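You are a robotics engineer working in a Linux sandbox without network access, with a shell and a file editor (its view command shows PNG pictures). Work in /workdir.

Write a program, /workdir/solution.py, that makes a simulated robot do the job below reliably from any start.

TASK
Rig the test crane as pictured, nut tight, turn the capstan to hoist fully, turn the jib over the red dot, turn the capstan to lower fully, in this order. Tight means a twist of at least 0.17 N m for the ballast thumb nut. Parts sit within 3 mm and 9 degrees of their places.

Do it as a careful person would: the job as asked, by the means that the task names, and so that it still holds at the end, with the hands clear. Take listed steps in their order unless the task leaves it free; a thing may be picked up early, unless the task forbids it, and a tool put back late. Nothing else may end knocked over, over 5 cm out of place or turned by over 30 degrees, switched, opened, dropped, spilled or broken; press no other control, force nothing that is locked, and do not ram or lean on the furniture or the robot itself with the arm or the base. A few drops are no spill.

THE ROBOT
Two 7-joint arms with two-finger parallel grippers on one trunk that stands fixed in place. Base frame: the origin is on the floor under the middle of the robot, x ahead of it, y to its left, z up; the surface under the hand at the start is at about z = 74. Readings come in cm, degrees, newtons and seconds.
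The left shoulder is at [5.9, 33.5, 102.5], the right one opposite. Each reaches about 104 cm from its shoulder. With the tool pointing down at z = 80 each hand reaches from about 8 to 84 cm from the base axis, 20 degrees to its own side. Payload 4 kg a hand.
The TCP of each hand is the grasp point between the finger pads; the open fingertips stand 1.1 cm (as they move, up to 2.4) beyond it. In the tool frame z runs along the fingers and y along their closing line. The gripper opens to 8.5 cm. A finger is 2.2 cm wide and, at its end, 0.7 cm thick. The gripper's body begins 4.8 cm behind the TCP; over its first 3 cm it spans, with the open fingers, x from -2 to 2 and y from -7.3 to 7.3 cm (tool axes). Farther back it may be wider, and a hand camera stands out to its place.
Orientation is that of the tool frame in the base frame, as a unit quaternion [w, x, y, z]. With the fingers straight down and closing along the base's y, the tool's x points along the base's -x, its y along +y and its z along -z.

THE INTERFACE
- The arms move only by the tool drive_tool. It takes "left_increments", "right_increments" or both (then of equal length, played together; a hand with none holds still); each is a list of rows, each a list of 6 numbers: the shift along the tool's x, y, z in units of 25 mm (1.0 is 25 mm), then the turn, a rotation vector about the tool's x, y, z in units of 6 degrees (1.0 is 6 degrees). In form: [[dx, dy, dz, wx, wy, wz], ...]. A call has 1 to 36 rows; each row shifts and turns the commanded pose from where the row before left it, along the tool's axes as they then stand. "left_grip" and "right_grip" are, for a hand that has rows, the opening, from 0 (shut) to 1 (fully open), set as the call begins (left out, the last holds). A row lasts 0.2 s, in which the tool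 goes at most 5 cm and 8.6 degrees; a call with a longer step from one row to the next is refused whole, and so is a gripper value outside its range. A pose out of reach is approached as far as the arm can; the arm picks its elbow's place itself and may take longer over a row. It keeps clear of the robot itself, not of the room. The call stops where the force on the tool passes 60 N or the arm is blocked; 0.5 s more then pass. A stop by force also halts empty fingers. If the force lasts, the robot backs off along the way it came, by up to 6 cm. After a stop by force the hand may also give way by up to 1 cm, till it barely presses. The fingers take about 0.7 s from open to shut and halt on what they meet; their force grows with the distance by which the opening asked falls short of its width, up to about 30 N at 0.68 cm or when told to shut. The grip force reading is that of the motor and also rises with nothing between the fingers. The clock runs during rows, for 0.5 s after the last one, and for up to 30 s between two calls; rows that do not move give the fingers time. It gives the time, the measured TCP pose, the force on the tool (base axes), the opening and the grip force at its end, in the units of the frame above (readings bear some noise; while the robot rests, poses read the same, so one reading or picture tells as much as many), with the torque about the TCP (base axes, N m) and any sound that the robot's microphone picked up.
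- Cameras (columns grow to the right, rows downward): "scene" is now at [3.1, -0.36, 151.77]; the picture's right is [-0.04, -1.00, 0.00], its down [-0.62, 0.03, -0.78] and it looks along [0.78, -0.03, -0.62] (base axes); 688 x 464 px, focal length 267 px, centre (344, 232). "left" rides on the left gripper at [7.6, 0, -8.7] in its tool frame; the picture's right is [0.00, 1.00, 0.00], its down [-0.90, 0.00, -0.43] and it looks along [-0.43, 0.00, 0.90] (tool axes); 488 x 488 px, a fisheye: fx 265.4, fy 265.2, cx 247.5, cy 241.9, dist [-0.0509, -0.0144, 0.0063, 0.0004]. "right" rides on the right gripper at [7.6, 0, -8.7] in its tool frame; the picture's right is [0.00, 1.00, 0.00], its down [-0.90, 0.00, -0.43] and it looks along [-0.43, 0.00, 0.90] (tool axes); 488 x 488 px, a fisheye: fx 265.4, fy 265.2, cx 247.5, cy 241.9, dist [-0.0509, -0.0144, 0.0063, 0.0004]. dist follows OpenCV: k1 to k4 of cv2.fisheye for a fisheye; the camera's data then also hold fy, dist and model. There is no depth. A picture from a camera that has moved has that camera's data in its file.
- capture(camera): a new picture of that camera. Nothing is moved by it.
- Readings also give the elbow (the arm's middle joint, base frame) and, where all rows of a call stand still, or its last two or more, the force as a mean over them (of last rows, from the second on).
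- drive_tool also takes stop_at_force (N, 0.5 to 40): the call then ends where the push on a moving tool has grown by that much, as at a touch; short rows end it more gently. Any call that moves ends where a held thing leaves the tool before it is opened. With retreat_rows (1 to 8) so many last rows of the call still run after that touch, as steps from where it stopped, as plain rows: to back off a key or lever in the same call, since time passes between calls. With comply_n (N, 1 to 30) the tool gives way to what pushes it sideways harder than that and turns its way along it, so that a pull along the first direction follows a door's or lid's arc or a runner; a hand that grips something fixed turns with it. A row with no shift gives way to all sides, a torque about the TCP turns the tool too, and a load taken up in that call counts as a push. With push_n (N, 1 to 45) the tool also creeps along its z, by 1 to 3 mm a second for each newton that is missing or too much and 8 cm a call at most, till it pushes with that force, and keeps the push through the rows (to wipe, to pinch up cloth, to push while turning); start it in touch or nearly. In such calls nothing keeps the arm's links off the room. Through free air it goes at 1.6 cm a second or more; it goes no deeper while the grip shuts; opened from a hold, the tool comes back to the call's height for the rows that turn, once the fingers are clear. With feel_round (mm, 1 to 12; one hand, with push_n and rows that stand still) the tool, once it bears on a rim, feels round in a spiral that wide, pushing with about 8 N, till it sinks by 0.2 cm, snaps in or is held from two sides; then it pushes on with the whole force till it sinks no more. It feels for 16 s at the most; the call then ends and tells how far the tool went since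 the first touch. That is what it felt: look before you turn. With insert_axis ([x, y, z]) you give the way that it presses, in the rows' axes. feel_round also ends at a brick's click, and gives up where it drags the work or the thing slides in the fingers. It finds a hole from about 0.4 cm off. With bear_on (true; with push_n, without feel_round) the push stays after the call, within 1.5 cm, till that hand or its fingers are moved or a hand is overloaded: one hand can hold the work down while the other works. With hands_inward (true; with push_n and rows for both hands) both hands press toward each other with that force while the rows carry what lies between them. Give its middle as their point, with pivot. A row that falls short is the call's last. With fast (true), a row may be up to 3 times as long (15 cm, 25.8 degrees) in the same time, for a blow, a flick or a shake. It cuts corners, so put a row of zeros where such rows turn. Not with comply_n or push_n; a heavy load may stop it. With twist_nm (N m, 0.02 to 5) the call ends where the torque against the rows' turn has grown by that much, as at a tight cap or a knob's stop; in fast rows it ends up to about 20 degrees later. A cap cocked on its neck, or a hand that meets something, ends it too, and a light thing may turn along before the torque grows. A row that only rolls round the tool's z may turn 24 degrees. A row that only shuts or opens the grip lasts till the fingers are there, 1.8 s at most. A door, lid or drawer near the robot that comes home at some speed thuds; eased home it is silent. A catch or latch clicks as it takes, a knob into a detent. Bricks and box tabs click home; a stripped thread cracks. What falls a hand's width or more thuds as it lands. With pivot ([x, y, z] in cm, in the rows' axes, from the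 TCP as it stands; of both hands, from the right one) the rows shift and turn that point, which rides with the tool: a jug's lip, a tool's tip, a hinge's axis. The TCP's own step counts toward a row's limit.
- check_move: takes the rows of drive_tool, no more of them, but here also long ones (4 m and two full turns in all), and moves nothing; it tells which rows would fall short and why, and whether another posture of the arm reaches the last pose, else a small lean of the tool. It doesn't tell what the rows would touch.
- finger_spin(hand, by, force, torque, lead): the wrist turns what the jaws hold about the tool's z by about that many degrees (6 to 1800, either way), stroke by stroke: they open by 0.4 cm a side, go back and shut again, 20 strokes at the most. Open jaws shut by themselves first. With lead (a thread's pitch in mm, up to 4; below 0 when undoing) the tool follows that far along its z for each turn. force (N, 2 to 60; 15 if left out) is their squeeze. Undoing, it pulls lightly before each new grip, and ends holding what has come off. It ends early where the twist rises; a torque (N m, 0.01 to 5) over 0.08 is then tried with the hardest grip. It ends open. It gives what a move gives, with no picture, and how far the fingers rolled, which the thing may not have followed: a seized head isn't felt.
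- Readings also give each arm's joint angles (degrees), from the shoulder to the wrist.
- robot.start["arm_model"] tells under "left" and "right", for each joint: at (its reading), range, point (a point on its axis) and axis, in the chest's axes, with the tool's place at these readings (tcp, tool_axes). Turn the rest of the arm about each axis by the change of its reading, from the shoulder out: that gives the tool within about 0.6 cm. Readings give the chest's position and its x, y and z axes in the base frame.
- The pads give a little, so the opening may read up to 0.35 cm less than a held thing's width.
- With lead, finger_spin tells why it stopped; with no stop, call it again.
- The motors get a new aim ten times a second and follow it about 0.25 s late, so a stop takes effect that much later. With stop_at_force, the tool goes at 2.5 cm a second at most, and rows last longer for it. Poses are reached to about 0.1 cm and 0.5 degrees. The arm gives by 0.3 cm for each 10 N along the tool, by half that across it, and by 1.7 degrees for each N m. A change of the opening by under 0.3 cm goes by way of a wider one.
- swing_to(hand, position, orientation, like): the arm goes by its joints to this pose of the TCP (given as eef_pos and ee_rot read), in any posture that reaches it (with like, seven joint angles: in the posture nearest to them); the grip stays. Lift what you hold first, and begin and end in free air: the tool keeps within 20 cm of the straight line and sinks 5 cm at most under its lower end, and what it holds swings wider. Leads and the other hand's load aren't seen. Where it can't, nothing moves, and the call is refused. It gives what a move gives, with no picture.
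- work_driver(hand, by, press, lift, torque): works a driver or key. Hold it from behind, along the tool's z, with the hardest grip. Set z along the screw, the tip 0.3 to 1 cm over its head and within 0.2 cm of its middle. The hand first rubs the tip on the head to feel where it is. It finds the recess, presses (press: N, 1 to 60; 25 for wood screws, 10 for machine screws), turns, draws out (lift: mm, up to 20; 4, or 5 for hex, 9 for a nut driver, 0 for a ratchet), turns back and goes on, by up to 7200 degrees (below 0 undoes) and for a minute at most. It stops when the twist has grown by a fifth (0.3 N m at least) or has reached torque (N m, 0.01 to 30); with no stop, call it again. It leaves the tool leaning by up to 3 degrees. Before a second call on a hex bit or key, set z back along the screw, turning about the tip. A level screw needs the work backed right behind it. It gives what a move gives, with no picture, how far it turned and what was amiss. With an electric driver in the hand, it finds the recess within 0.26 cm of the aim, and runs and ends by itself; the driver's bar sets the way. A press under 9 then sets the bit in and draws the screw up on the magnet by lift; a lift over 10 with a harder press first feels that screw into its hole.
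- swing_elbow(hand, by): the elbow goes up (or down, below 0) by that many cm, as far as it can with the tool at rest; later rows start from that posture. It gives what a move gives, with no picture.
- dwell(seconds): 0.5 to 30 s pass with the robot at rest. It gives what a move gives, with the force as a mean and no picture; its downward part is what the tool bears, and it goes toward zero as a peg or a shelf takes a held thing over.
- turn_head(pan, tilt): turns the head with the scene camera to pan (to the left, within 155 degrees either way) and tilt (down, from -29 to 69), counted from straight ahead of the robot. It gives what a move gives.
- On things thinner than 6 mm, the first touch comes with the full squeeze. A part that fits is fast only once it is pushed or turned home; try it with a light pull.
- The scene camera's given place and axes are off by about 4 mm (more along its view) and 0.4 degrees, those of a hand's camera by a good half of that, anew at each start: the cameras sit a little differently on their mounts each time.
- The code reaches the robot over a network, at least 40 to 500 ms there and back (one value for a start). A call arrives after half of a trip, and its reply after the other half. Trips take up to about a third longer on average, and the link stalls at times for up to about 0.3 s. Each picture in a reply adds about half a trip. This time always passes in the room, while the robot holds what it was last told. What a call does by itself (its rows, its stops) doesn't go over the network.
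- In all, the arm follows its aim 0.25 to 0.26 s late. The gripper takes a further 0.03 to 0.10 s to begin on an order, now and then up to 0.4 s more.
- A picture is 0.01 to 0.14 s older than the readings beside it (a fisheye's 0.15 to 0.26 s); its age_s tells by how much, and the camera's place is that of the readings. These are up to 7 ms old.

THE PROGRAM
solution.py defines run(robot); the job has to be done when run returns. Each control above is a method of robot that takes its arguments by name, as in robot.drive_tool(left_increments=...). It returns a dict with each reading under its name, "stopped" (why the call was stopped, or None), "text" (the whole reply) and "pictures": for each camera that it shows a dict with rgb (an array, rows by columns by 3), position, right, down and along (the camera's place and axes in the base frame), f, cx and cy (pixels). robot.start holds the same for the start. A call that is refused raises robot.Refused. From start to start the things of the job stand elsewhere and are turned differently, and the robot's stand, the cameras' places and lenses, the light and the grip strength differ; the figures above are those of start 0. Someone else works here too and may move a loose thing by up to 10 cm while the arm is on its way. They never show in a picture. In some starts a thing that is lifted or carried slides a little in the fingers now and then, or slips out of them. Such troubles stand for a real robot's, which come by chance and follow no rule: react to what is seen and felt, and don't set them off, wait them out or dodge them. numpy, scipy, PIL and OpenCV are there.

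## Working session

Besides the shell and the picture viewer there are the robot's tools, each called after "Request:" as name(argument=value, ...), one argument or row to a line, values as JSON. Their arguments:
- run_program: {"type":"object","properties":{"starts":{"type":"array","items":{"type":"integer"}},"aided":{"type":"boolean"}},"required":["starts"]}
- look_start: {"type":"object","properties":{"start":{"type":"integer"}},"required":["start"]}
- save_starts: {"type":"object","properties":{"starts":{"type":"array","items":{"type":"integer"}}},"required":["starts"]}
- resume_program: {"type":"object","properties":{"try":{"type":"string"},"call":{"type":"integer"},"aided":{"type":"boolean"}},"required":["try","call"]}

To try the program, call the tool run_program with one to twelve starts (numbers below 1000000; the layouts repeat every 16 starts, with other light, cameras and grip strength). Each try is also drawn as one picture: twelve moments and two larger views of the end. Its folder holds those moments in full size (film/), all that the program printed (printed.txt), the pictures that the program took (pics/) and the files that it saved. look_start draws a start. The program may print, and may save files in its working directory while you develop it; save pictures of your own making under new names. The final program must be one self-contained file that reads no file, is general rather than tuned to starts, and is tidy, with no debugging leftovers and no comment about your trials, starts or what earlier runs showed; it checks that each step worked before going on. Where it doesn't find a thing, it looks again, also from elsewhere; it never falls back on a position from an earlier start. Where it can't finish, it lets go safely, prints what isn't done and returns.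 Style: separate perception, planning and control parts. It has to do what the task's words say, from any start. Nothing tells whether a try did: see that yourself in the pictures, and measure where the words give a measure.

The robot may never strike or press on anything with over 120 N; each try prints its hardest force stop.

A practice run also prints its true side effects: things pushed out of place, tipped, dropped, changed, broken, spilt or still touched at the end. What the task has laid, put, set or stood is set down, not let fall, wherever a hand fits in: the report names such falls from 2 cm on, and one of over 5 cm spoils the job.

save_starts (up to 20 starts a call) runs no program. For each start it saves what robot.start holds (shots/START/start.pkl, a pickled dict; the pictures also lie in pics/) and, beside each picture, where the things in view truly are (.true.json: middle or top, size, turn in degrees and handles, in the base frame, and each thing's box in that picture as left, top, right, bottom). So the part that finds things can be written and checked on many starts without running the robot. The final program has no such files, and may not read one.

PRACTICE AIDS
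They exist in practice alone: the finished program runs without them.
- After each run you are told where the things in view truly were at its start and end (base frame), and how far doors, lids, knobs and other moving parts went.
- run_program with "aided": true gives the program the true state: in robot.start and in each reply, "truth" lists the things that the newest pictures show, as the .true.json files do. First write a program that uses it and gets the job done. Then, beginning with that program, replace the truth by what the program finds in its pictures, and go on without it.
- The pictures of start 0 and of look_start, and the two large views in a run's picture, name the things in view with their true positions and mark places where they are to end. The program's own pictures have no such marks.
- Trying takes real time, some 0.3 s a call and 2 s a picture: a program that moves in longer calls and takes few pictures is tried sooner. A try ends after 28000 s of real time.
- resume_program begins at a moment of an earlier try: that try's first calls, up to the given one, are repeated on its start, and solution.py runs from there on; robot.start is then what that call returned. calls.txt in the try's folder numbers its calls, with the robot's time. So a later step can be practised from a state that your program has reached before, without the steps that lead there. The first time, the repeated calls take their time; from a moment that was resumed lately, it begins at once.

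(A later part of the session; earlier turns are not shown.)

```bash
cd /workdir; cat src/b_shapes.py
```

```text
# =============================================================================
# Shapes of the things: solids, their outlines and their coloured surfaces.
# =============================================================================


@dataclass
class Box:
    low: tuple
    high: tuple
    colour: str = ""
    outlined: bool = True

    def blocks(self, origin, offsets):
        """Where along origin + t * offset each ray enters the box (inf if never)."""
        enter, leave = -np.inf, np.inf
        for axis in range(3):
            scale = 1 / (offsets[:, axis] + 1e-12)
            a, b = (self.low[axis] - origin[..., axis]) * scale, (self.high[axis] - origin[..., axis]) * scale
            enter, leave = np.maximum(enter, np.minimum(a, b)), np.minimum(leave, np.maximum(a, b))
        return np.where((enter < leave) & (leave > 0), enter, np.inf)

    def edges(self, spacing):
        """Rows of point, tangent and the normals of the two faces that meet there."""
        bounds, rows = np.array([self.low, self.high], float), []
        for axis, i, j in itertools.product(range(3), range(2), range(2)):
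            a, b = (axis + 1) % 3, (axis + 2) % 3
            along = steps(bounds[0, axis] + 0.1, bounds[1, axis] - 0.1, spacing)
            row = np.zeros((len(along), 4, 3))
            row[:, 0, axis], row[:, 0, a], row[:, 0, b] = along, bounds[i, a], bounds[j, b]
            row[:, 1, axis], row[:, 2, a], row[:, 3, b] = 1, 2 * i - 1, 2 * j - 1
            rows.append(row)
        return np.concatenate(rows)

    def surface(self, spacing):
        """Rows of point and normal; the normal is as long as the patch is large."""
        bounds, rows = np.array([self.low, self.high], float), []
        size = bounds[1] - bounds[0]
        for axis, side in itertools.product(range(3), range(2)):
            a, b = (axis + 1) % 3, (axis + 2) % 3
            u, v = np.meshgrid(steps(*bounds[:, a], spacing), steps(*bounds[:, b], spacing))
            row = np.zeros((u.size, 2, 3))
            row[:, 0, a], row[:, 0, b], row[:, 0, axis] = u.ravel(), v.ravel(), bounds[side, axis]
            row[:, 1, axis] = (2 * side - 1) * size[a] * size[b] / u.size
            rows.append(row)
        return np.concatenate(rows)

    def corners(self):
        return np.array(list(itertools.product(*zip(self.low, self.high))), float)

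    def contains(self, points, margin=0.0):
        return ((points > np.array(self.low) - margin) & (points < np.array(self.high) + margin)).all(-1)


@dataclass
class Cylinder:
    """An upright cylinder."""
    x: float
    y: float
    bottom: float
    top: float
    radius: float
    colour: str = ""
    outlined: bool = True

    def blocks(self, origin, offsets):
        x, y, (dx, dy, dz) = origin[..., 0] - self.x, origin[..., 1] - self.y, offsets.T + 1e-12
        a, b = dx * dx + dy * dy, x * dx + y * dy
        square = b * b - a * (x * x + y * y - self.radius ** 2)
        root = np.sqrt(np.maximum(square, 0))
        low, high = (self.bottom - origin[..., 2]) / dz, (self.top - origin[..., 2]) / dz
        enter = np.maximum((-b - root) / a, np.minimum(low, high))
        leave = np.minimum((-b + root) / a, np.maximum(low, high))
        return np.where((square > 0) & (enter < leave) & (leave > 0), enter, np.inf)

    def edges(self, spacing):
        out, rows = ring(max(10, round(6.3 * self.radius / spacing))), []
        for z, normal in ((self.bottom, -Z), (self.top, Z)):
            points = (self.x, self.y, z) + self.radius * out
            rows.append(np.stack([points, np.cross(Z, out), out, 0 * out + normal], 1))
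        out = ring(24)
        lean = np.tan(np.pi / 24) * np.cross(Z, out)
        for z in steps(self.bottom + 0.05, self.top - 0.05, spacing):
            rows.append(np.stack([(self.x, self.y, z) + self.radius * out, 0 * out + Z, out + lean, out - lean], 1))
        return np.concatenate(rows)

    def surface(self, spacing):
        out, rows = ring(max(6, round(6.3 * self.radius / spacing))), []
        heights, radii = steps(self.bottom, self.top, spacing), steps(0, self.radius, spacing)
        area = 6.3 * self.radius * (self.top - self.bottom) / len(out) / len(heights)
        for z in heights:
            rows.append(np.stack([(self.x, self.y, z) + self.radius * out, area * out], 1))
        for radius in radii:
            out = ring(max(3, round(6.3 * radius / spacing)))
            area = 6.3 * radius * self.radius / len(radii) / len(out)
            for z, normal in ((self.bottom, -Z), (self.top, Z)):
                rows.append(np.stack([(self.x, self.y, z) + radius * out, 0 * out + area * normal], 1))
        return np.concatenate(rows)

    def corners(self):
        rim = self.radius * ring(24)
        return np.concatenate([rim + (self.x, self.y, z) for z in (self.bottom, self.top)])

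    def contains(self, points, margin=0.0):
        radial = np.hypot(points[..., 0] - self.x, points[..., 1] - self.y)
        return ((radial < self.radius + margin) & (points[..., 2] > self.bottom - margin)
                & (points[..., 2] < self.top + margin))


class Placed:
    """A solid that stands in a frame of its own."""

    def __init__(self, frame, solid):
        self.frame, self.back, self.solid = frame, inverse(frame), solid
        self.colour, self.outlined = solid.colour, solid.outlined

    def carried(self, rows):
        rows = rows @ self.frame[:3, :3].T
        rows[:, 0] += self.frame[:3, 3]
        return rows

    def blocks(self, origin, offsets):
        return self.solid.blocks(apply(self.back, origin), offsets @ self.frame[:3, :3])

    def edges(self, spacing):
        return self.carried(self.solid.edges(spacing))

    def surface(self, spacing):
        return self.carried(self.solid.surface(spacing))

    def corners(self):
        return apply(self.frame, self.solid.corners())

    def contains(self, points, margin=0.0):
        return self.solid.contains(apply(self.back, points), margin)


class Shape:
    """Solids that belong together. cues are the colours by which it is known; rests are the directions
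    that can point up when it lies still; period is the turn about its z after which it is the same again
    (0 if it is round); mark is the point by which it catches the eye, if that isn't its middle."""

    def __init__(self, name, solids, spacing, *cues, rests=(Z,), period=360, mark=None):
        self.name, self.solids, self.spacing = name, solids, spacing
        self.cues, self.rests, self.period = cues, unit(rests), period
        self.corners = np.concatenate([solid.corners() for solid in solids])
        self.bounds = Box(self.corners.min(0), self.corners.max(0))
        self.middle = (self.bounds.low + self.bounds.high) / 2
        self.radius = np.linalg.norm(self.corners - self.middle, axis=1).max()
        self.mark, self.play = (self.middle, min(8, 0.85 * self.radius)) if mark is None else (np.array(mark), 0.5)
        self.patches, self.patch_owners = self.bare([solid.surface(1.5 * spacing) for solid in solids])
        self.colours = np.array([solid.colour for solid in solids])[self.patch_owners]
        self.edges, self.edge_owners = self.bare([solid.edges(spacing)[:None if solid.outlined else 0]
                                                  for solid in solids])
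        self.sharp = (self.edges[:, 2] * self.edges[:, 3]).sum(1) < 0.5
        self.cloud = np.concatenate([self.patches[:, 0], self.edges[self.sharp, 0], self.corners])

    def bare(self, groups):
        """The rows of all the solids that no other solid covers, and whose they are."""
        rows, owners = np.concatenate(groups), np.repeat(range(len(groups)), [len(group) for group in groups])
        outside = rows[:, 0] + 0.005 * unit(rows[:, 1] if rows.shape[1] == 2 else rows[:, 2] + rows[:, 3])
        covered = np.any([solid.contains(outside) for solid in self.solids], 0)
        return rows[~covered], owners[~covered]

    def blocks(self, origin, offsets):
        entry = self.bounds.blocks(origin, offsets)
        near = np.isfinite(entry)
        if near.any():
            entry[near] = np.min([solid.blocks(origin, offsets[near]) for solid in self.solids], 0)
        return entry

    def unhidden(self, eyes, points, owners):
        offsets = points - eyes
        offsets -= 0.06 * unit(offsets)
        return np.all([(solid.blocks(eyes, offsets) > 1) | (owners == index)
                       for index, solid in enumerate(self.solids)], 0)

    def outline(self, eyes):
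        """The edge points that show, as indices of eye and of edge, and which of them are rims."""
        points, normals = self.edges[:, 0], self.edges[:, 2:]
        facing = [eyes @ normals[:, side].T - (points * normals[:, side]).sum(1) for side in (0, 1)]
        least = np.minimum(*facing)
        rim = (np.maximum(*facing) > 0) & (least < 0)
        crease = self.sharp & (least > 0.25 * np.linalg.norm(eyes - self.middle, axis=1, keepdims=True))
        eye, edge = np.nonzero(rim | crease)
        shown = self.unhidden(eyes[eye], points[edge], self.edge_owners[edge])
        return eye[shown], edge[shown], rim[eye, edge][shown]

    def faces(self, eyes):
        """The patches that show, as indices of eye and of patch, and how large they look."""
        points, normals = self.patches[:, 0], self.patches[:, 1]
        eye, patch = np.nonzero(eyes @ normals.T > (points * normals).sum(1))
        shown = self.unhidden(eyes[eye], points[patch], self.patch_owners[patch])
        eye, patch = eye[shown], patch[shown]
        return eye, patch, (normals[patch] * unit(eyes[eye] - points[patch])).sum(1)


@dataclass(eq=False)
class Thing:
    shape: Shape
    pose: np.ndarray

    @property
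    def middle(self):
        return apply(self.pose, self.shape.middle)

    @property
    def mark(self):
        return apply(self.pose, self.shape.mark)

    @property
    def tilt(self):
        return angle_between(self.pose[:3, 2], Z)

    @property
    def corners(self):
        return apply(self.pose, self.shape.corners)

    def blocks(self, origin, offsets):
        return self.shape.blocks(apply(inverse(self.pose), origin), offsets @ self.pose[:3, :3])

    def moved(self, change):
        """The thing shifted by change[:3] and turned about its middle by change[3:]."""
        around = pose(self.middle)
        return Thing(self.shape, nudged(around, change) @ inverse(around) @ self.pose)


def fingertip(width):
    """How far the fingertips stand beyond the TCP at this opening."""
    return min(2.39, np.sqrt(5.715 ** 2 - (width / 2 - 0.49) ** 2) - 3.234)


@functools.cache
def gripper(width):
    """The fingers at this opening and the gripper's body, in the tool frame."""
    tip, boxes = fingertip(width), [Box((-2, -4, -7.8), (2, 4, -4.8))]
    links = max(6.5 - width / 2, 3.1)
    for side in (-1, 1):
        for x, inner, outer, back, front in ((1.15, 0, 0.8, 0.9, 0), (1.15, 0, 1.3, 2.3, 0.9), (1.15, 0, 2.0, 4.2, 2.3),
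                                             (2.0, -0.3, 1.2, 7.5, 4.2), (1.4, 1.2, links, 9.0, 4.2)):
            y = sorted(side * (width / 2 + np.array([inner, outer])))
            boxes.append(Box((-x, y[0], tip - back), (x, y[1], tip - front)))
    return Shape("gripper", boxes, 1.0)


FULL_OPENING = 8.5
PAD_HALF_WIDTH = 1.15
UPPER_ARM, FOREARM, WRIST_BACK = 42.0, 31.4, 31.0
WRIST = Shape("wrist and camera", [
    Cylinder(0, 0, -16, -7.8, 4.5),
    Cylinder(0, 0, -WRIST_BACK - 6, -16, 6.0),
    Box((0, -4, -15), (10.5, 4, -7.2)),
], 1.5)
NOMINAL_MOUNT = pose((7.6, 0, -8.7), np.array([Y, unit([-0.9026, 0, -0.4304]), unit([-0.4304, 0, 0.9026])]).T)

TABLE = 74.0
DECK_HEIGHT = 6.68
PLATE_HEIGHT = 1.3
JIB_REACH = 14.8
CAPSTAN = np.array([-3.4, 0, 0])
STUD = np.array([-8.98, 0, 0])

# The crane's turning part: origin on the deck over the pivot, x along the jib.
CRANE = Shape("crane", [
    Box((-10.64, -5.155, -0.48), (4.94, 5.155, 0), "green"),
    Box((0.12, 3.10, 0), (3.85, 4.47, 0.74), "black"),
    Box((1.53, -4.36, 0), (3.86, -3.00, 0.72), "black"),
    Cylinder(CAPSTAN[0], 0, 0, 2.45, 1.8, outlined=False),
    Cylinder(CAPSTAN[0], 0, 2.45, 2.56, 1.8, "white"),
    Cylinder(CAPSTAN[0], 0, 2.56, 3.28, 0.684),
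    Cylinder(CAPSTAN[0], 0, 3.28, 4.12, 0.265),
    Cylinder(STUD[0], 0, 0, 4.38, 0.26),
    Cylinder(STUD[0], 1.99, 0, 3.48, 0.226),
    Cylinder(STUD[0], -1.99, 0, 3.48, 0.226),
    Box((1.0, -1.4, 0), (3.6, 1.4, 2.2), outlined=False),
    Placed(pose((2.7, 0, 1), turn(Y * 34)), Box((-1.25, -1.3, 0), (1.25, 1.3, 22.3), outlined=False)),
], 0.3, "green")
# What stands still under it, in the same frame while the jib is at home.
SITE = Shape("test site", [
    Box((-17.5, -10, -DECK_HEIGHT), (17.5, 17, PLATE_HEIGHT - DECK_HEIGHT)),
    Box((-7, -6.5, PLATE_HEIGHT - DECK_HEIGHT), (7, 6.5, -0.5), outlined=False),
], 0.7)
WORKS = Shape("what stands on the deck", CRANE.solids[1:], 2.0)
TRACKS = Shape("tracks", [Box((-7, -6.5, PLATE_HEIGHT - DECK_HEIGHT), (7, 6.5, -0.5))], 2.0)
ROPE = Shape("rope", [Box((JIB_REACH - 0.9, -0.9, -4), (JIB_REACH + 0.9, 0.9, 19))], 0.7)
HOOK = Shape("hook block", [Box((-0.5, -0.5, -0.75), (0.5, 0.5, 0.75), "yellow")], 0.15, "yellow")
DOT = Shape("red dot", [Cylinder(0, 0, 0, 0.02, 2.35, "red")], 0.3, "red", period=0)
DOT_SURROUND = Shape("red dot", [Cylinder(0, 0, 0, 0.02, 2.9)], 2.0)
BOARD = Shape("parts board", [Box((-12.5, -10.5, 0), (12.5, 10.5, 0.6), "blue")], 0.6, "blue", period=180)
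BOARD_PINS = Shape("pin on the board, whichever way round it lies",
                   [Cylinder(0.25 * side, -6.5 * side, 0.6, 1.4, 0.45) for side in (-1, 1)], 0.3)
LEAFLET = Shape("leaflet", [
    Placed(pose((-9.65, 0, 0), turn(Y * 28)), Box((0, -21, 0), (0.05, 21, 30.0), "print")),
], 1.0, "print")

SLAB = Shape("ballast slab", [
    Box((-1.5, -2.9, 0), (1.5, 2.9, 1.2), "yellow"),
    *(Cylinder(0, y, -0.01, 1.21, radius) for y, radius in ((-2, 0.29), (0, 0.34), (2, 0.29))),
], 0.22, "yellow", rests=(Z, X, Y), period=180)
NUT = Shape("thumb nut", [
    Cylinder(0, 0, 0.55, 1.5, 1.2, "brass"),
    Cylinder(0, 0, 0, 0.55, 0.6, "brass"),
    Cylinder(0, 0, -0.01, 1.51, 0.3),
], 0.15, "brass", rests=(Z, -Z, X, (0.68, 0, 0.74)), period=0)
HOOD = Shape("engine hood", [
    Box((-2.5, -1.25, 0), (2.5, 1.25, 2.45), "green"),
    Box((-2.05, -0.86, 2.45), (-0.22, 0.86, 2.46), "striped", outlined=False),
    Cylinder(1.25, 0, 2.45, 3.2, 0.26, "not green"),
], 0.22, "green", rests=(Z, (0.21, 0, -0.98), X, -X, Y, -Y))
STACK = Shape("exhaust stack", [
    Cylinder(0, 0, 0, 2.62, 0.64, "dim"),
    Cylinder(0, 0, 2.62, 2.94, 0.45, outlined=False),
    Cylinder(0, 0, 2.94, 3.8, 0.29, "speck"),
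], 0.13, "speck", rests=(Z, X), period=0, mark=(0, 0, 3.45))
CAB = Shape("cab", [
    Box((-1.775, -1.25, 0), (1.775, 1.25, 3.75), "green"),
    Box((-1.87, -1.33, 3.75), (1.99, 1.33, 3.97), "white"),
    Box((0.63, -0.89, 3.97), (1.69, 0.89, 3.98), "black"),
    Box((-0.2, -1.26, 2.1), (1.5, 1.26, 3.4), "not green"),
    Box((1.775, -1.0, 1.55), (1.785, 1.0, 3.45), "not green"),
], 0.22, "green", "white", rests=(Z, -Z, X, -X, Y, -Y))
KNOB = Shape("capstan knob", [
    Cylinder(0, 0, 0, 1.45, 1.475, "red"),
    Cylinder(0, 0, 1.45, 1.8, 1.40, "red"),
], 0.18, "red", rests=(Z, X), period=0)
```

```bash
cd /workdir; cat src/c_vision.py
```

```text
# =============================================================================
# Perception: pictures, and the fitting of shapes to them.
# =============================================================================

MAP_SPACING = 0.2
FAINTEST_SPOT = 0.05


def ramp(value, zero, one):
    return np.clip((value - zero) / (one - zero), 0, 1)


def colour_evidence(rgb):
    """For each colour of the shapes, how much each pixel speaks for it (above 0) or against it."""
    image = cv2.GaussianBlur(rgb.astype(np.float32), (0, 0), 0.6) + 2
    red, green, blue = image.transpose(2, 0, 1)
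    light = image.mean(2)
    hue, warmth = (green - blue) / np.maximum(red - blue, 1), (red - blue) / red
    pallor = image.min(2) / image.max(2)
    around = cv2.medianBlur(light.clip(0, 255).astype(np.uint8), 41) + np.float32(2)
    filled = cv2.morphologyEx(light, cv2.MORPH_CLOSE, cv2.getStructuringElement(cv2.MORPH_ELLIPSE, (17, 17)))
    contrast = cv2.GaussianBlur(np.abs(light - cv2.GaussianBlur(light, (0, 0), 1.5)), (0, 0), 1.5) / light
    yellow = ramp(hue + warmth, 1.13, 1.27) * ramp(warmth, 0.12, 0.2) * ramp(hue, 0.4, 0.5) * ramp(hue, 1.25, 1.1)
    greenness = ramp((green - np.maximum(red, blue)) / (green + 6), 0.03, 0.13)
    blueness = (blue - red) / (blue + 10)
    cast = np.median(blueness[(pallor > 0.6) & (light > 20) & (light < 240)])
    paper = cv2.dilate(ramp(pallor, 0.6, 0.7) * ramp(light, 110, 150), np.ones((3, 3)))
    return {
        "yellow": 2 * yellow - 1,
        "brass": 2 * np.maximum(yellow, 0.7 * ramp(light, 215, 240)) - 1,
        "red": 2 * ramp(hue, 0.35, 0.2) * ramp((red - green) / (red + 10), 0.25, 0.4) - 1,
        "green": 2 * greenness - 1,
        "not green": 1.5 - 2.5 * greenness,
        "blue": 2 * ramp(blueness - cast, 0.22, 0.33) - 1,
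        "white": ramp(pallor, 0.55, 0.7) * ramp(light / around, 0.9, 1.3) * 1.5 - 0.5 - greenness,
        "black": 2 * ramp(light / around, 0.88, 0.6) * ramp(pallor, 0.3, 0.5) - 1,
        "speck": 3 * ramp(light / filled, 0.8, 0.55) * ramp(pallor, 0.35, 0.55) - 1,
        "dim": ramp(light / around, 1.0, 0.8) - 0.5 - greenness - yellow,
        "striped": 3.5 * ramp(contrast, 0.01, 0.06) - 0.3,
        "print": 1.5 * paper * cv2.dilate(ramp(contrast, 0.03, 0.08), np.ones((15, 15))) - 0.5,
    }


def edge_evidence(image):
    """The edge through each pixel, as a vector at twice the angle of its normal and at most 1 long."""
    soft = cv2.GaussianBlur(image, (0, 0), 0.7)
    dx, dy = cv2.Sobel(soft, -1, 1, 0, scale=1 / 8), cv2.Sobel(soft, -1, 0, 1, scale=1 / 8)
    energy = (dx * dx + dy * dy).sum(2)
    return np.stack([(dx * dx - dy * dy).sum(2), 2 * (dx * dy).sum(2)]) / (energy + 0.03 ** 2)


def spot_evidence(image):
    """How much each pixel is the middle of a small dark spot; a dark line doesn't count."""
    def at_scale(blur):
        light = cv2.GaussianBlur(np.log(image.mean(2) + 0.06), (0, 0), blur)
        xx, yy, xy = (cv2.Sobel(light, -1, *order, scale=0.3 * blur ** 2) for order in ((2, 0), (0, 2), (1, 1)))
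        return (xx + yy) / 2 - np.hypot((xx - yy) / 2, xy)

    return (at_scale(2.0) + at_scale(3.2)) / 2


def lookup(image, pixels, blend=cv2.INTER_LINEAR):
    pixels = np.asarray(pixels, np.float32)
    return cv2.remap(image, pixels[..., 0], pixels[..., 1], blend, borderMode=cv2.BORDER_REPLICATE)


@dataclass
class Mount:
    """Where a camera sits on what carries it."""
    frame: np.ndarray


class View:
    """A picture and the pose of the camera's carrier; width is the opening of the fingers in it."""

    def __init__(self, picture, carrier, mount, width=None):
        self.carrier, self.mount = carrier, mount
        self.focal = np.array([picture["f"], picture.get("fy", picture["f"])])
        self.centre = np.array([picture["cx"], picture["cy"]])
        self.fisheye = picture["dist"] if picture.get("model") == "fisheye" else None
        self.image = picture["rgb"].astype(np.float32) / 255
        self.colours = colour_evidence(picture["rgb"])
        self.edges, self.spots = edge_evidence(self.image), spot_evidence(self.image)
        self.in_front = [] if width is None else [Thing(gripper(round(width, 1)), carrier)]

    @property
    def frame(self):
        return self.carrier @ self.mount.frame

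    @property
    def eye(self):
        return self.frame[:3, 3]

    def project(self, points):
        frame = self.frame
        x, y, z = np.moveaxis((points - frame[:3, 3]) @ frame[:3, :3], -1, 0)
        if self.fisheye is None:
            scale = 1 / np.maximum(z, 1e-3)
        else:
            radial = np.sqrt(x * x + y * y) + 1e-9
            angle = np.minimum(np.arctan2(radial, z), 1.3)
            scale = angle * np.polyval([*self.fisheye[::-1], 1], angle * angle) / radial
        return self.centre + self.focal * np.stack([x * scale, y * scale], -1)

    def linearise(self, points):
        """The points' pixels, and how these move for each cm along the base's axes."""
        pixels = self.project(points + 0.01 * np.eye(4, 3)[:, None])
        return pixels[3], 100 * (pixels[:3] - pixels[3]).transpose(1, 0, 2)

    def sees(self, points, things=()):
        """Which of the points lie in the picture, hidden neither by the hand nor by the things."""
        pixels = self.project(points)
        seen = ((pixels > 4) & (pixels < np.array(self.image.shape[1::-1]) - 5)).all(-1)
        if self.fisheye is not None:
            seen &= np.linalg.norm(pixels - self.centre, axis=-1) < 0.95 * self.focal[0]
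        offsets = points - self.eye
        offsets = offsets - 0.08 * unit(offsets)
        for thing in [*self.in_front, *things]:
            if seen.any():
                seen[seen] = thing.blocks(self.eye, offsets[seen]) > 1
        return seen

    def eyes(self, poses):
        return np.einsum("kji,kj->ki", poses[:, :3, :3], self.eye - poses[:, :3, 3])

    def outline(self, shape, poses, others):
        """The edge points that show of a shape in each of the poses: which pose, the point, its pixel,
        how that moves, the edge's normal in the picture and whether it is a rim."""
        which, edge, rim = shape.outline(self.eyes(poses))
        points, tangents = np.einsum("nij,nkj->kni", poses[which, :3, :3], shape.edges[edge, :2])
        points = points + poses[which, :3, 3]
        seen = self.sees(points, others)
        pixels, moves = self.linearise(points[seen])
        along = unit(np.einsum("ni,nij->nj", tangents[seen], moves))
        return which[seen], points[seen], pixels, moves, along[:, ::-1] * (-1, 1), rim[seen]

    def find_edges(self, pixels, normals, reach):
        """How far along its normal the best edge lies from each pixel, and how strong it is."""
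        offsets = np.arange(-reach - 1, reach + 1.01, 0.5)
        lines = pixels[:, None] + offsets[:, None] * normals[:, None]
        beside = normals[:, None, ::-1] * (-1, 1)
        profiles = np.mean([lookup(self.image, lines + k * beside, cv2.INTER_CUBIC) for k in (-1, 0, 1)], 0)
        slope = 2 * np.linalg.norm(ndimage.gaussian_filter1d(profiles, 1.0, 1, order=1, mode="nearest"), axis=-1)
        before, here, after = slope[:, :-2], slope[:, 1:-1], slope[:, 2:]
        merit = ((here >= before) & (here > after)) * here * np.exp(-(offsets[1:-1] / reach) ** 2)
        best = np.arange(len(pixels)), merit.argmax(1)
        fraction = (before - after)[best] / np.minimum((before - 2 * here + after)[best], -1e-9) / 2
        return offsets[1:-1][best[1]] + fraction.clip(-1, 1) / 2, here[best] * (merit[best] > 0)


def gather(image, pixels, moves, offsets):
    """The image's values at each pixel (rows) once its point is shifted by each offset (columns)."""
    columns, rows = (np.float32(pixels[:, axis, None]) + np.float32(moves[:, :, axis]) @ np.float32(offsets.T)
                     for axis in (0, 1))
    pieces = [cv2.remap(image, columns[i:i + 30000], rows[i:i + 30000], cv2.INTER_LINEAR)
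              for i in range(0, len(rows), 30000)]
    return np.concatenate(pieces) if pieces else rows


def rate(shape, poses, view, others, offsets):
    """The evidence for a shape in each of the poses (rows), shifted by each of the offsets (columns).
    Also, for the first of them, what was found and what was sought of its colour, rim and area."""
    def total(which, weights, values):
        return np.float32((which == np.arange(len(poses))[:, None]) * weights) @ values

    which, patch, areas = shape.faces(view.eyes(poses))
    points = np.einsum("nij,nj->ni", poses[which, :3, :3], shape.patches[patch, 0]) + poses[which, :3, 3]
    seen = view.sees(points, others)
    scores, tally = np.zeros((len(poses), len(offsets))), np.zeros((3, 2))
    tally[2] = areas[seen].sum(), areas.sum()
    for colour in set(shape.colours[patch[seen]]) - {""}:
        mine = seen & (shape.colours[patch] == colour)
        found = total(which[mine], areas[mine], gather(view.colours[colour], *view.linearise(points[mine]), offsets))
        scores += found
        if colour in shape.cues:
            tally[0] += (found[0, 0] + areas[mine].sum()) / 2, areas[mine].sum()
    which, _, pixels, moves, normals, rim = view.outline(shape, poses, others)
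    doubled = normals[:, 0] ** 2 - normals[:, 1] ** 2, 2 * normals.prod(1)
    edges = sum(gather(image, pixels, moves, offsets) * np.float32(part[:, None])
                for image, part in zip(view.edges, doubled))
    tally[1] = edges[rim, 0].sum(), rim.sum()
    weight = 0.3 * shape.radius * shape.spacing
    return scores + total(which, weight, edges - np.float32(0.1 + 0.3 * rim[:, None])), tally


@dataclass
class Match:
    """How well pictures bear out a thing: a score, and the shares found of its colour, rim and area."""
    thing: Thing
    score: float
    colour: float
    rim: float
    shown: float


def judge(thing, views, others):
    scores, tallies = zip(*(rate(thing.shape, thing.pose[None], view, others, np.zeros((1, 3))) for view in views))
    found, sought = np.sum(tallies, 0).T
    return Match(thing, float(np.sum(scores)), *(found / (sought + 1e-6)))


def slack(shift, height, tilt, yaw):
    """How far a pose may be off, as standard deviations along and about the base's axes."""
    return np.array([shift, shift, height, tilt, tilt, yaw], float)


def adjust(things, slacks, views, others, reaches, mount=None, axes=np.eye(3)):
    """Shift and turn the things, and the mount if one is given, till their outlines lie on the edges
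    in the views. reaches says how far off edges are looked for in each round (pixels)."""
    count = len(things) + (mount is not None)
    spread = np.concatenate([*slacks, *([slack(0.3, 0.3, 0.5, 0.5)] if mount else [])])
    gone, six_axes = np.zeros(6 * count), np.kron(np.eye(2), axes)
    for reach in reaches:
        slopes, gaps, weights = [np.zeros((0, 6 * count))], [np.zeros(0)], [np.zeros(0)]
        for view, (index, thing) in itertools.product(views, enumerate(things)):
            rest = [*others, *things[:index], *things[index + 1:]]
            _, points, pixels, moves, normals, rim = view.outline(thing.shape, thing.pose[None], rest)
            if not len(points):
                continue
            gap, strength = view.find_edges(pixels, normals, reach)
            pull = np.einsum("nij,nj->ni", moves, normals)
            slope = np.zeros((len(points), count, 6))
            slope[:, index] = np.c_[pull, np.radians(np.cross(points - thing.middle, pull))] @ six_axes
            if mount is not None:
                slope[:, -1] = -np.c_[pull, np.radians(np.cross(points - view.eye, pull))] \
                    @ np.kron(np.eye(2), view.carrier[:3, :3])
            slopes.append(slope.reshape(len(points), -1))
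            gaps.append(gap)
            weights.append(ramp(strength, 0.006, 0.04) * np.where(rim, 1.0, 0.4))
        slope, gap, weight = map(np.concatenate, (slopes, gaps, weights))
        change = np.zeros(6 * count)
        for _ in range(8):
            trust = weight / (1 + ((gap - slope @ change) / (reach / 5)) ** 2)
            change = np.linalg.solve(slope.T @ (slope * trust[:, None]) + np.diag(spread ** -2),
                                     slope.T @ (trust * gap) - gone / spread ** 2)
        gone += change
        things = [thing.moved(six_axes @ part) for thing, part in zip(things, change.reshape(-1, 6))]
        if mount is not None:
            mount.frame = nudged(mount.frame, change[-6:])
    return things


def grid(span, spacing):
    """Level offsets that cover a square."""
    ticks = np.arange(-round(span / spacing), round(span / spacing) + 1) * spacing
    return np.stack(np.meshgrid(ticks, ticks, 0.0, indexing="ij"), -1).reshape(-1, 3)


def slide(shape, poses, view, others, span):
    """Each of the poses shifted level, within a span, to where the view bears it out best; and the scores."""
    poses = np.array(poses)
    for spacing in (max(span / 5, shape.spacing), shape.spacing / 2):
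        offsets = grid(span, spacing)
        scores, _ = rate(shape, poses, view, others, offsets)
        poses[:, :3, 3] += offsets[scores.argmax(1)]
        span = 0.6 * spacing
    return poses, scores.max(1)


def unexplained(view, points, known):
    """Which of the points show in the view with no known thing in front of them or behind them."""
    free = view.sees(points)
    for thing in known:
        free[free] = np.isinf(thing.blocks(view.eye, points[free] - view.eye))
    return free


def level_map(view, image, centre, span, height):
    """A square of points on a level at that height, and the image's values at them."""
    points = grid(span, MAP_SPACING) + (centre[0], centre[1], height)
    side = round(np.sqrt(len(points)))
    return points, lookup(image, view.project(points).reshape(side, side, 2))


def blobs(view, colour, centre, span, height, known):
    """Middles and areas of the unexplained patches of a colour, as they fall on a level; largest first."""
    points, values = level_map(view, view.colours[colour], centre, span + 5, height)
    marked = values > 0
    marked[marked] = unexplained(view, points[marked.ravel()], known)
    marked = ndimage.binary_opening(marked, np.ones((2, 2)))
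    labels = (ndimage.label(ndimage.binary_dilation(marked, np.ones((3, 3))))[0] * marked).ravel()
    counts = np.bincount(labels)
    sums = np.stack([np.bincount(labels, column) for column in points.T], -1)
    found = [(sums[i] / counts[i], counts[i] * MAP_SPACING ** 2) for i in np.argsort(-counts) if i and counts[i]]
    return [(spot, area) for spot, area in found if np.abs(spot[:2] - centre[:2]).max() < span]


def is_witness(view, point, first):
    """Whether a view is near enough to a point, and far enough round from the first, to tell how far off it is."""
    return np.linalg.norm(view.eye - point) < 42 and angle_between(view.eye - point, first.eye - point) > 12


def specks(views, centre, span, known):
    """Where the unexplained dark spots of the first view are in space, by the other views that show them
    too; the clearest first."""
    first, heights = views[0], TABLE + np.arange(0.3, 5.4, 0.15)
    points, values = level_map(first, first.spots, centre, span, TABLE + 2.5)
    peaks = (values == cv2.dilate(values, np.ones((7, 7)))) & (values > FAINTEST_SPOT)
    points = points[peaks.ravel()][np.argsort(-values[peaks])]
    found = []
    for point in points[unexplained(first, points, known)][:20]:
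        line = first.eye + np.outer((heights - first.eye[2]) / (point[2] - first.eye[2]), point - first.eye)
        support, witnesses = np.zeros(len(line)), np.zeros(len(line))
        for view in views[1:]:
            if is_witness(view, point, first):
                seen = view.sees(line, known)
                support += seen * lookup(view.spots, view.project(line)[None])[0].clip(0, 4 * FAINTEST_SPOT)
                witnesses += seen
        support /= witnesses + 0.3
        if support.max() > FAINTEST_SPOT:
            found.append((support.max(), line[support.argmax()]))
    return [point for _, point in sorted(found, key=lambda pair: -pair[0])]
```

```bash
cd /workdir; cat src/d_world.py
```

```text
# =============================================================================
# Perception: what stands where on the table.
# =============================================================================


class World:
    """The things found so far. The fitted parts are posed in the crane's frame, the loose ones in the
    base frame. doubt is how far the fixtures may be off."""

    def __init__(self, crane, dot, board, leaflet):
        self.crane, self.dot, self.board, self.leaflet = crane, dot, board, leaflet
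        self.site = Thing(SITE, crane.pose)
        self.fitted, self.loose, self.doubt = [], [], 1.5

    def move_crane(self, frame):
        """The jib turns by itself, but the site shifts with it."""
        shift = frame[:3, 3] - self.crane.pose[:3, 3]
        self.site, self.dot = (Thing(thing.shape, shifted(thing.pose, shift)) for thing in (self.site, self.dot))
        self.crane = Thing(self.crane.shape, frame)

    def add_fitted(self, part):
        self.fitted.append(part)
        solids = [*self.crane.shape.solids, *(Placed(part.pose, solid) for solid in part.shape.solids)]
        self.crane = Thing(Shape(CRANE.name, solids, CRANE.spacing, *CRANE.cues), self.crane.pose)

    def on_crane(self, thing):
        return Thing(thing.shape, self.crane.pose @ thing.pose)

    def fixtures(self):
        return [thing for thing in (self.crane, self.site, self.board, self.leaflet) if thing]

    def details(self):
        return [Thing(ROPE, self.crane.pose), Thing(BOARD_PINS, self.board.pose)]

    def clutter(self, colour=""):
        """What could be taken for a part of that colour; not the plain surfaces that one may lie on."""
        known = [Thing(CRANE if colour == "green" else WORKS, self.crane.pose), Thing(TRACKS, self.site.pose),
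                 Thing(DOT_SURROUND, self.dot.pose), self.leaflet, *self.details(), *map(self.on_crane, self.fitted)]
        return [thing for thing in known if thing]

    def ground(self, points):
        """Height of the surface under each point."""
        points = np.atleast_2d(points)
        heights = np.full(len(points), TABLE)
        for thing in (self.board, self.site, self.crane):
            slab = thing.shape.solids[0]
            local = apply(inverse(thing.pose), points)
            over = ((local[:, :2] > slab.low[:2]) & (local[:, :2] < slab.high[:2])).all(1)
            if thing is self.crane:
                over &= local[:, 2] > -1
            heights[over] = thing.pose[2, 3] + slab.high[2]
        return heights

    def ground_seen(self, eye, spot):
        """Height of the surface on which a small thing lies that shows toward the spot."""
        line = eye + np.outer((TABLE + 1 + np.arange(8, -0.1, -0.2) - eye[2]) / (spot[2] - eye[2]), spot - eye)
        heights = self.ground(line)
        return heights[np.argmax(line[:, 2] <= heights + 1.1)]

    def lies_level(self, part):
        """Whether the part's foot is on one surface, not across an edge."""
        corners = part.corners
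        foot = corners[corners[:, 2] < corners[:, 2].min() + 0.3]
        return np.ptp(self.ground(np.r_[foot, [part.middle]])) < 0.1


def laid(shape, rotation, eye, toward, ground):
    """The shape so turned, lying on the ground with its mark on the sight line from the eye."""
    lift = -((shape.corners - shape.mark) @ rotation[2]).min()
    mark = eye + (toward - eye) * (ground + lift - eye[2]) / (toward[2] - eye[2])
    return pose(mark - rotation @ shape.mark, rotation)


def resting_turns(shape, spacing=15):
    for up in shape.rests:
        if abs(up[2]) > 0.999:
            period = shape.period
        else:
            period = 180 if shape in (SLAB, KNOB) else 360
        yield [turn(Z * yaw) @ turn(swing_onto(up, Z)) for yaw in range(0, max(period, 1), spacing)]


def guesses(shapes, view, spot, ground, others, eye):
    """Resting poses of the shapes near a spot that fit the view, best first."""
    found = []
    for shape in shapes:
        for turns in resting_turns(shape):
            poses = [laid(shape, rotation, eye, spot, ground) for rotation in turns]
            poses, scores = slide(shape, poses, view, others, shape.play)
            peaks = (scores >= np.roll(scores, 1)) & (scores >= np.roll(scores, -1))
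            found += [(Thing(shape, poses[i]), scores[i]) for i in np.flatnonzero(peaks)]
    return [thing for thing, _ in sorted(found, key=lambda pair: -pair[1])]


def refind(thing, views, others, span, swing):
    """A level thing, looked for within a span of its pose and within a swing of its heading."""
    turned = [thing.moved(np.r_[0, 0, 0, 0, 0, yaw]).pose for yaw in np.arange(-swing, swing + 0.1, 2.0)]
    poses, scores = slide(thing.shape, turned, views[0], others, span)
    best, = adjust([Thing(thing.shape, poses[scores.argmax()])], [slack(1, 0.01, 0.01, 3)], views, others, (5, 3, 2))
    return judge(best, views, others)


def find_fixture(shape, view, height, others, centre=(65, 0), span=55):
    """A level thing whose origin is at that height, within a span of the centre; None if it doesn't show."""
    matches = []
    coloured = shape.patches[shape.colours == shape.cues[0], 0].mean(0)
    for spot, area in blobs(view, shape.cues[0], centre, span, height + coloured[2], others)[:3]:
        if area > 2 * shape.radius:
            for guess in guesses([shape], view, spot, height + shape.bounds.low[2], others, spot + 100 * Z)[:2]:
                matches.append(refind(guess, [view], others, 3, 8))
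    matches = [match for match in matches if match.rim > 0.3]
    return max(matches, key=lambda match: match.score).thing if matches else None


def find_world(view):
    """The fixtures in a picture of the whole table; None unless it shows those that the job needs."""
    crane = find_fixture(CRANE, view, TABLE + DECK_HEIGHT, [])
    if not crane:
        return None
    dot = find_fixture(DOT, view, TABLE + PLATE_HEIGHT, [crane], crane.pose[:3, 3], JIB_REACH + 2)
    board = find_fixture(BOARD, view, TABLE, [crane])
    if not dot or not board:
        return None
    return World(crane, dot, board, find_fixture(LEAFLET, view, TABLE, [crane, board, Thing(SITE, crane.pose)]))


def fit_part(guess, views, world, others):
    """The guess made exact. It is kept level unless it lies across an edge or clearly leans."""
    ground = world.ground(guess.middle)[0]
    guess = Thing(guess.shape, shifted(guess.pose, Z * (ground - guess.corners[:, 2].min())))
    level, = adjust([guess], [slack(0.6, 0.1, 0.3, 10)], views, others, (5, 3, 2))
    free, = adjust([level], [slack(0.6, 0.5, 12, 10)], views, others, (4, 4, 3, 2))
    level, free = judge(level, views, others), judge(free, views, others)
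    margin = 0.1 if world.lies_level(level.thing) else 0.0
    return free if free.score > level.score + margin * abs(level.score) else level


def merit(match):
    """A match's score; where the pictures leave a doubt, a part is taken to stand the right way up."""
    return match.score + 0.05 * abs(match.score) * (match.thing.tilt < 30)


def is_convincing(match):
    return match.shown > 0.6 and min(match.colour, match.rim) > 0.4 and min(match.colour, 0.8) + match.rim > 1.2


def recognise(shapes, views, spot, world, others, earlier=()):
    """The part that best explains what the first view shows toward a spot; earlier ones are tried too."""
    ground = world.ground_seen(views[0].eye, spot)
    tried = [*guesses(shapes, views[0], spot, ground, others, views[0].eye)[:6], *earlier]
    return max((fit_part(guess, views, world, others) for guess in tried), key=merit)


# The colours that give parts away: the parts that have them, and the patch's least and greatest area.
GIVEAWAYS = {"yellow": ((SLAB, NUT), 0.8, 70), "green": ((HOOD, CAB), 1.5, 70), "red": ((KNOB,), 2, 25),
             "white": ((CAB,), 5, 16)}


def lookalikes(shape):
    return next((shapes for shapes, _, _ in GIVEAWAYS.values() if shape in shapes), (shape,))


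def scan_colours(view, centre, span, world, wanted):
    """Coloured parts not yet known, within a span of the centre, of the wanted kinds or like them."""
    found = []
    for colour, (shapes, least, most) in GIVEAWAYS.items():
        tried = []
        while set(shapes) & set(wanted) and len(tried) < 8:
            known = world.loose + found
            patches = blobs(view, colour, centre, span, TABLE + 1.5, world.clutter(colour) + known)
            spots = [spot for spot, area in patches
                     if least < area < most and all(level_distance(spot, old) > 1 for old in tried)]
            if not spots:
                break
            tried.append(spots[0])
            match = recognise(shapes, [view], spots[0], world, world.fixtures() + known)
            if is_convincing(match) and all(level_distance(match.thing.middle, part.middle) > 1.5 for part in known):
                found.append(match.thing)
    return found


def find_stack(views, centre, span, world):
    """The exhaust stack within a span of the centre, or None. It mirrors what is round it, so only its dark
    tip gives it away; the tip's height tells whether it stands."""
    first, others, matches = views[0], world.fixtures() + world.loose, []
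    tips = [(tip, tip[2] - world.ground(tip)[0]) for tip in specks(views, centre, span, world.clutter() + world.loose)]
    standing, lying = ([tip for tip in tips if low < tip[1] < high] for low, high in ((2.3, 4.4), (0.2, 1.5)))
    for tip, height in standing[:3] + lying[:2]:
        witnesses = sorted((view for view in views if is_witness(view, tip, first) and view.sees(tip[None], others)[0]),
                           key=lambda view: np.linalg.norm(view.eye - tip))
        tried = [guess for guess in guesses([STACK], first, tip, tip[2] - height, others, first.eye)
                 if (guess.tilt < 45) == (height > 2)]
        matches += [fit_part(guess, [first, *witnesses[:2]], world, others) for guess in tried[:3]]
    matches = [match for match in matches if match.score > 1.5 and match.colour > 0.6 and match.shown > 0.6
               and match.rim > (0.3 if match.thing.tilt < 45 else 0.45)]
    return max(matches, key=merit).thing if matches else None


def examine(part, views, world):
    """What close views show where a part was seen, exactly; None if they show no part there."""
    if part.shape is STACK:
        return find_stack(views, part.mark, 4, world)
    match = recognise(lookalikes(part.shape), views, part.middle, world, world.fixtures() + world.loose, [part])
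    return match.thing if is_convincing(match) else None


def fit_held(held, view, others):
    """A part as it really sits in the fingers, which leave it free to slide and tip only along their pads.
    One view hardly tells a shift to the side from sinking: a small one is taken as the first, a large one
    as the second."""
    tool = view.carrier

    def fit(start, sideways, sinking, tipping):
        spread = np.array([sideways, 0.03, sinking, 0.3, tipping, 0.3])
        thing, = adjust([Thing(held.shape, tool @ start)], [spread], [view], others, (6, 4, 3, 2), axes=tool[:3, :3])
        return replace(judge(thing, [view], others), thing=Thing(held.shape, inverse(tool) @ thing.pose))

    match, sunk = fit(held.pose, 0.2, 0.1, 0.3), fit(shifted(held.pose, 0.4 * Z), 0.03, 0.3, 0.3)
    if sunk.thing.middle[2] > held.middle[2] + 0.27 and sunk.score > match.score - 0.05 * abs(match.score):
        match = sunk
    tipped = fit(match.thing.pose, 0.1, 0.1, 4.0)
    return tipped if tipped.score > match.score + 0.1 * abs(match.score) + 0.3 else match


def fit_on_peg(part, lead_in, views, world):
    """The best match for a part at its home on the crane, or up to its lead-in above that."""
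    others = world.fixtures()
    home = world.on_crane(part)
    fits = [adjust([home.moved(np.r_[0, 0, gap, 0, 0, 0])], [slack(0.1, 0.2, 1.5, 2)], views, others, (4, 3, 2))[0]
            for gap in np.arange(0, lead_in + 0.2, 0.4)]
    return max((judge(fit, views, others) for fit in fits), key=lambda match: match.score)


def hook_height(views, world):
    """How high over the deck the hook block hangs; None if it doesn't show."""
    hook = Thing(HOOK, world.crane.pose @ pose((JIB_REACH, 0, 0)))
    others = [Thing(TRACKS, world.site.pose), world.crane]
    offsets = np.concatenate([grid(0.3, 0.1) + Z * height for height in np.arange(-2.6, 6.7, 0.1)])
    best = None
    for height in np.arange(-2, 6.1, 2.0):
        near = offsets[np.abs(offsets[:, 2] - height) <= 1] - Z * height
        there = shifted(hook.pose, Z * height)
        scores = sum(rate(HOOK, there[None], view, others, near)[0][0] for view in views)
        match = judge(Thing(HOOK, shifted(there, near[scores.argmax()])), views, others)
        best = match if best is None or match.score > best.score else best
    return best.thing.pose[2, 3] - world.crane.pose[2, 3] if best.colour > 0.5 else None
```

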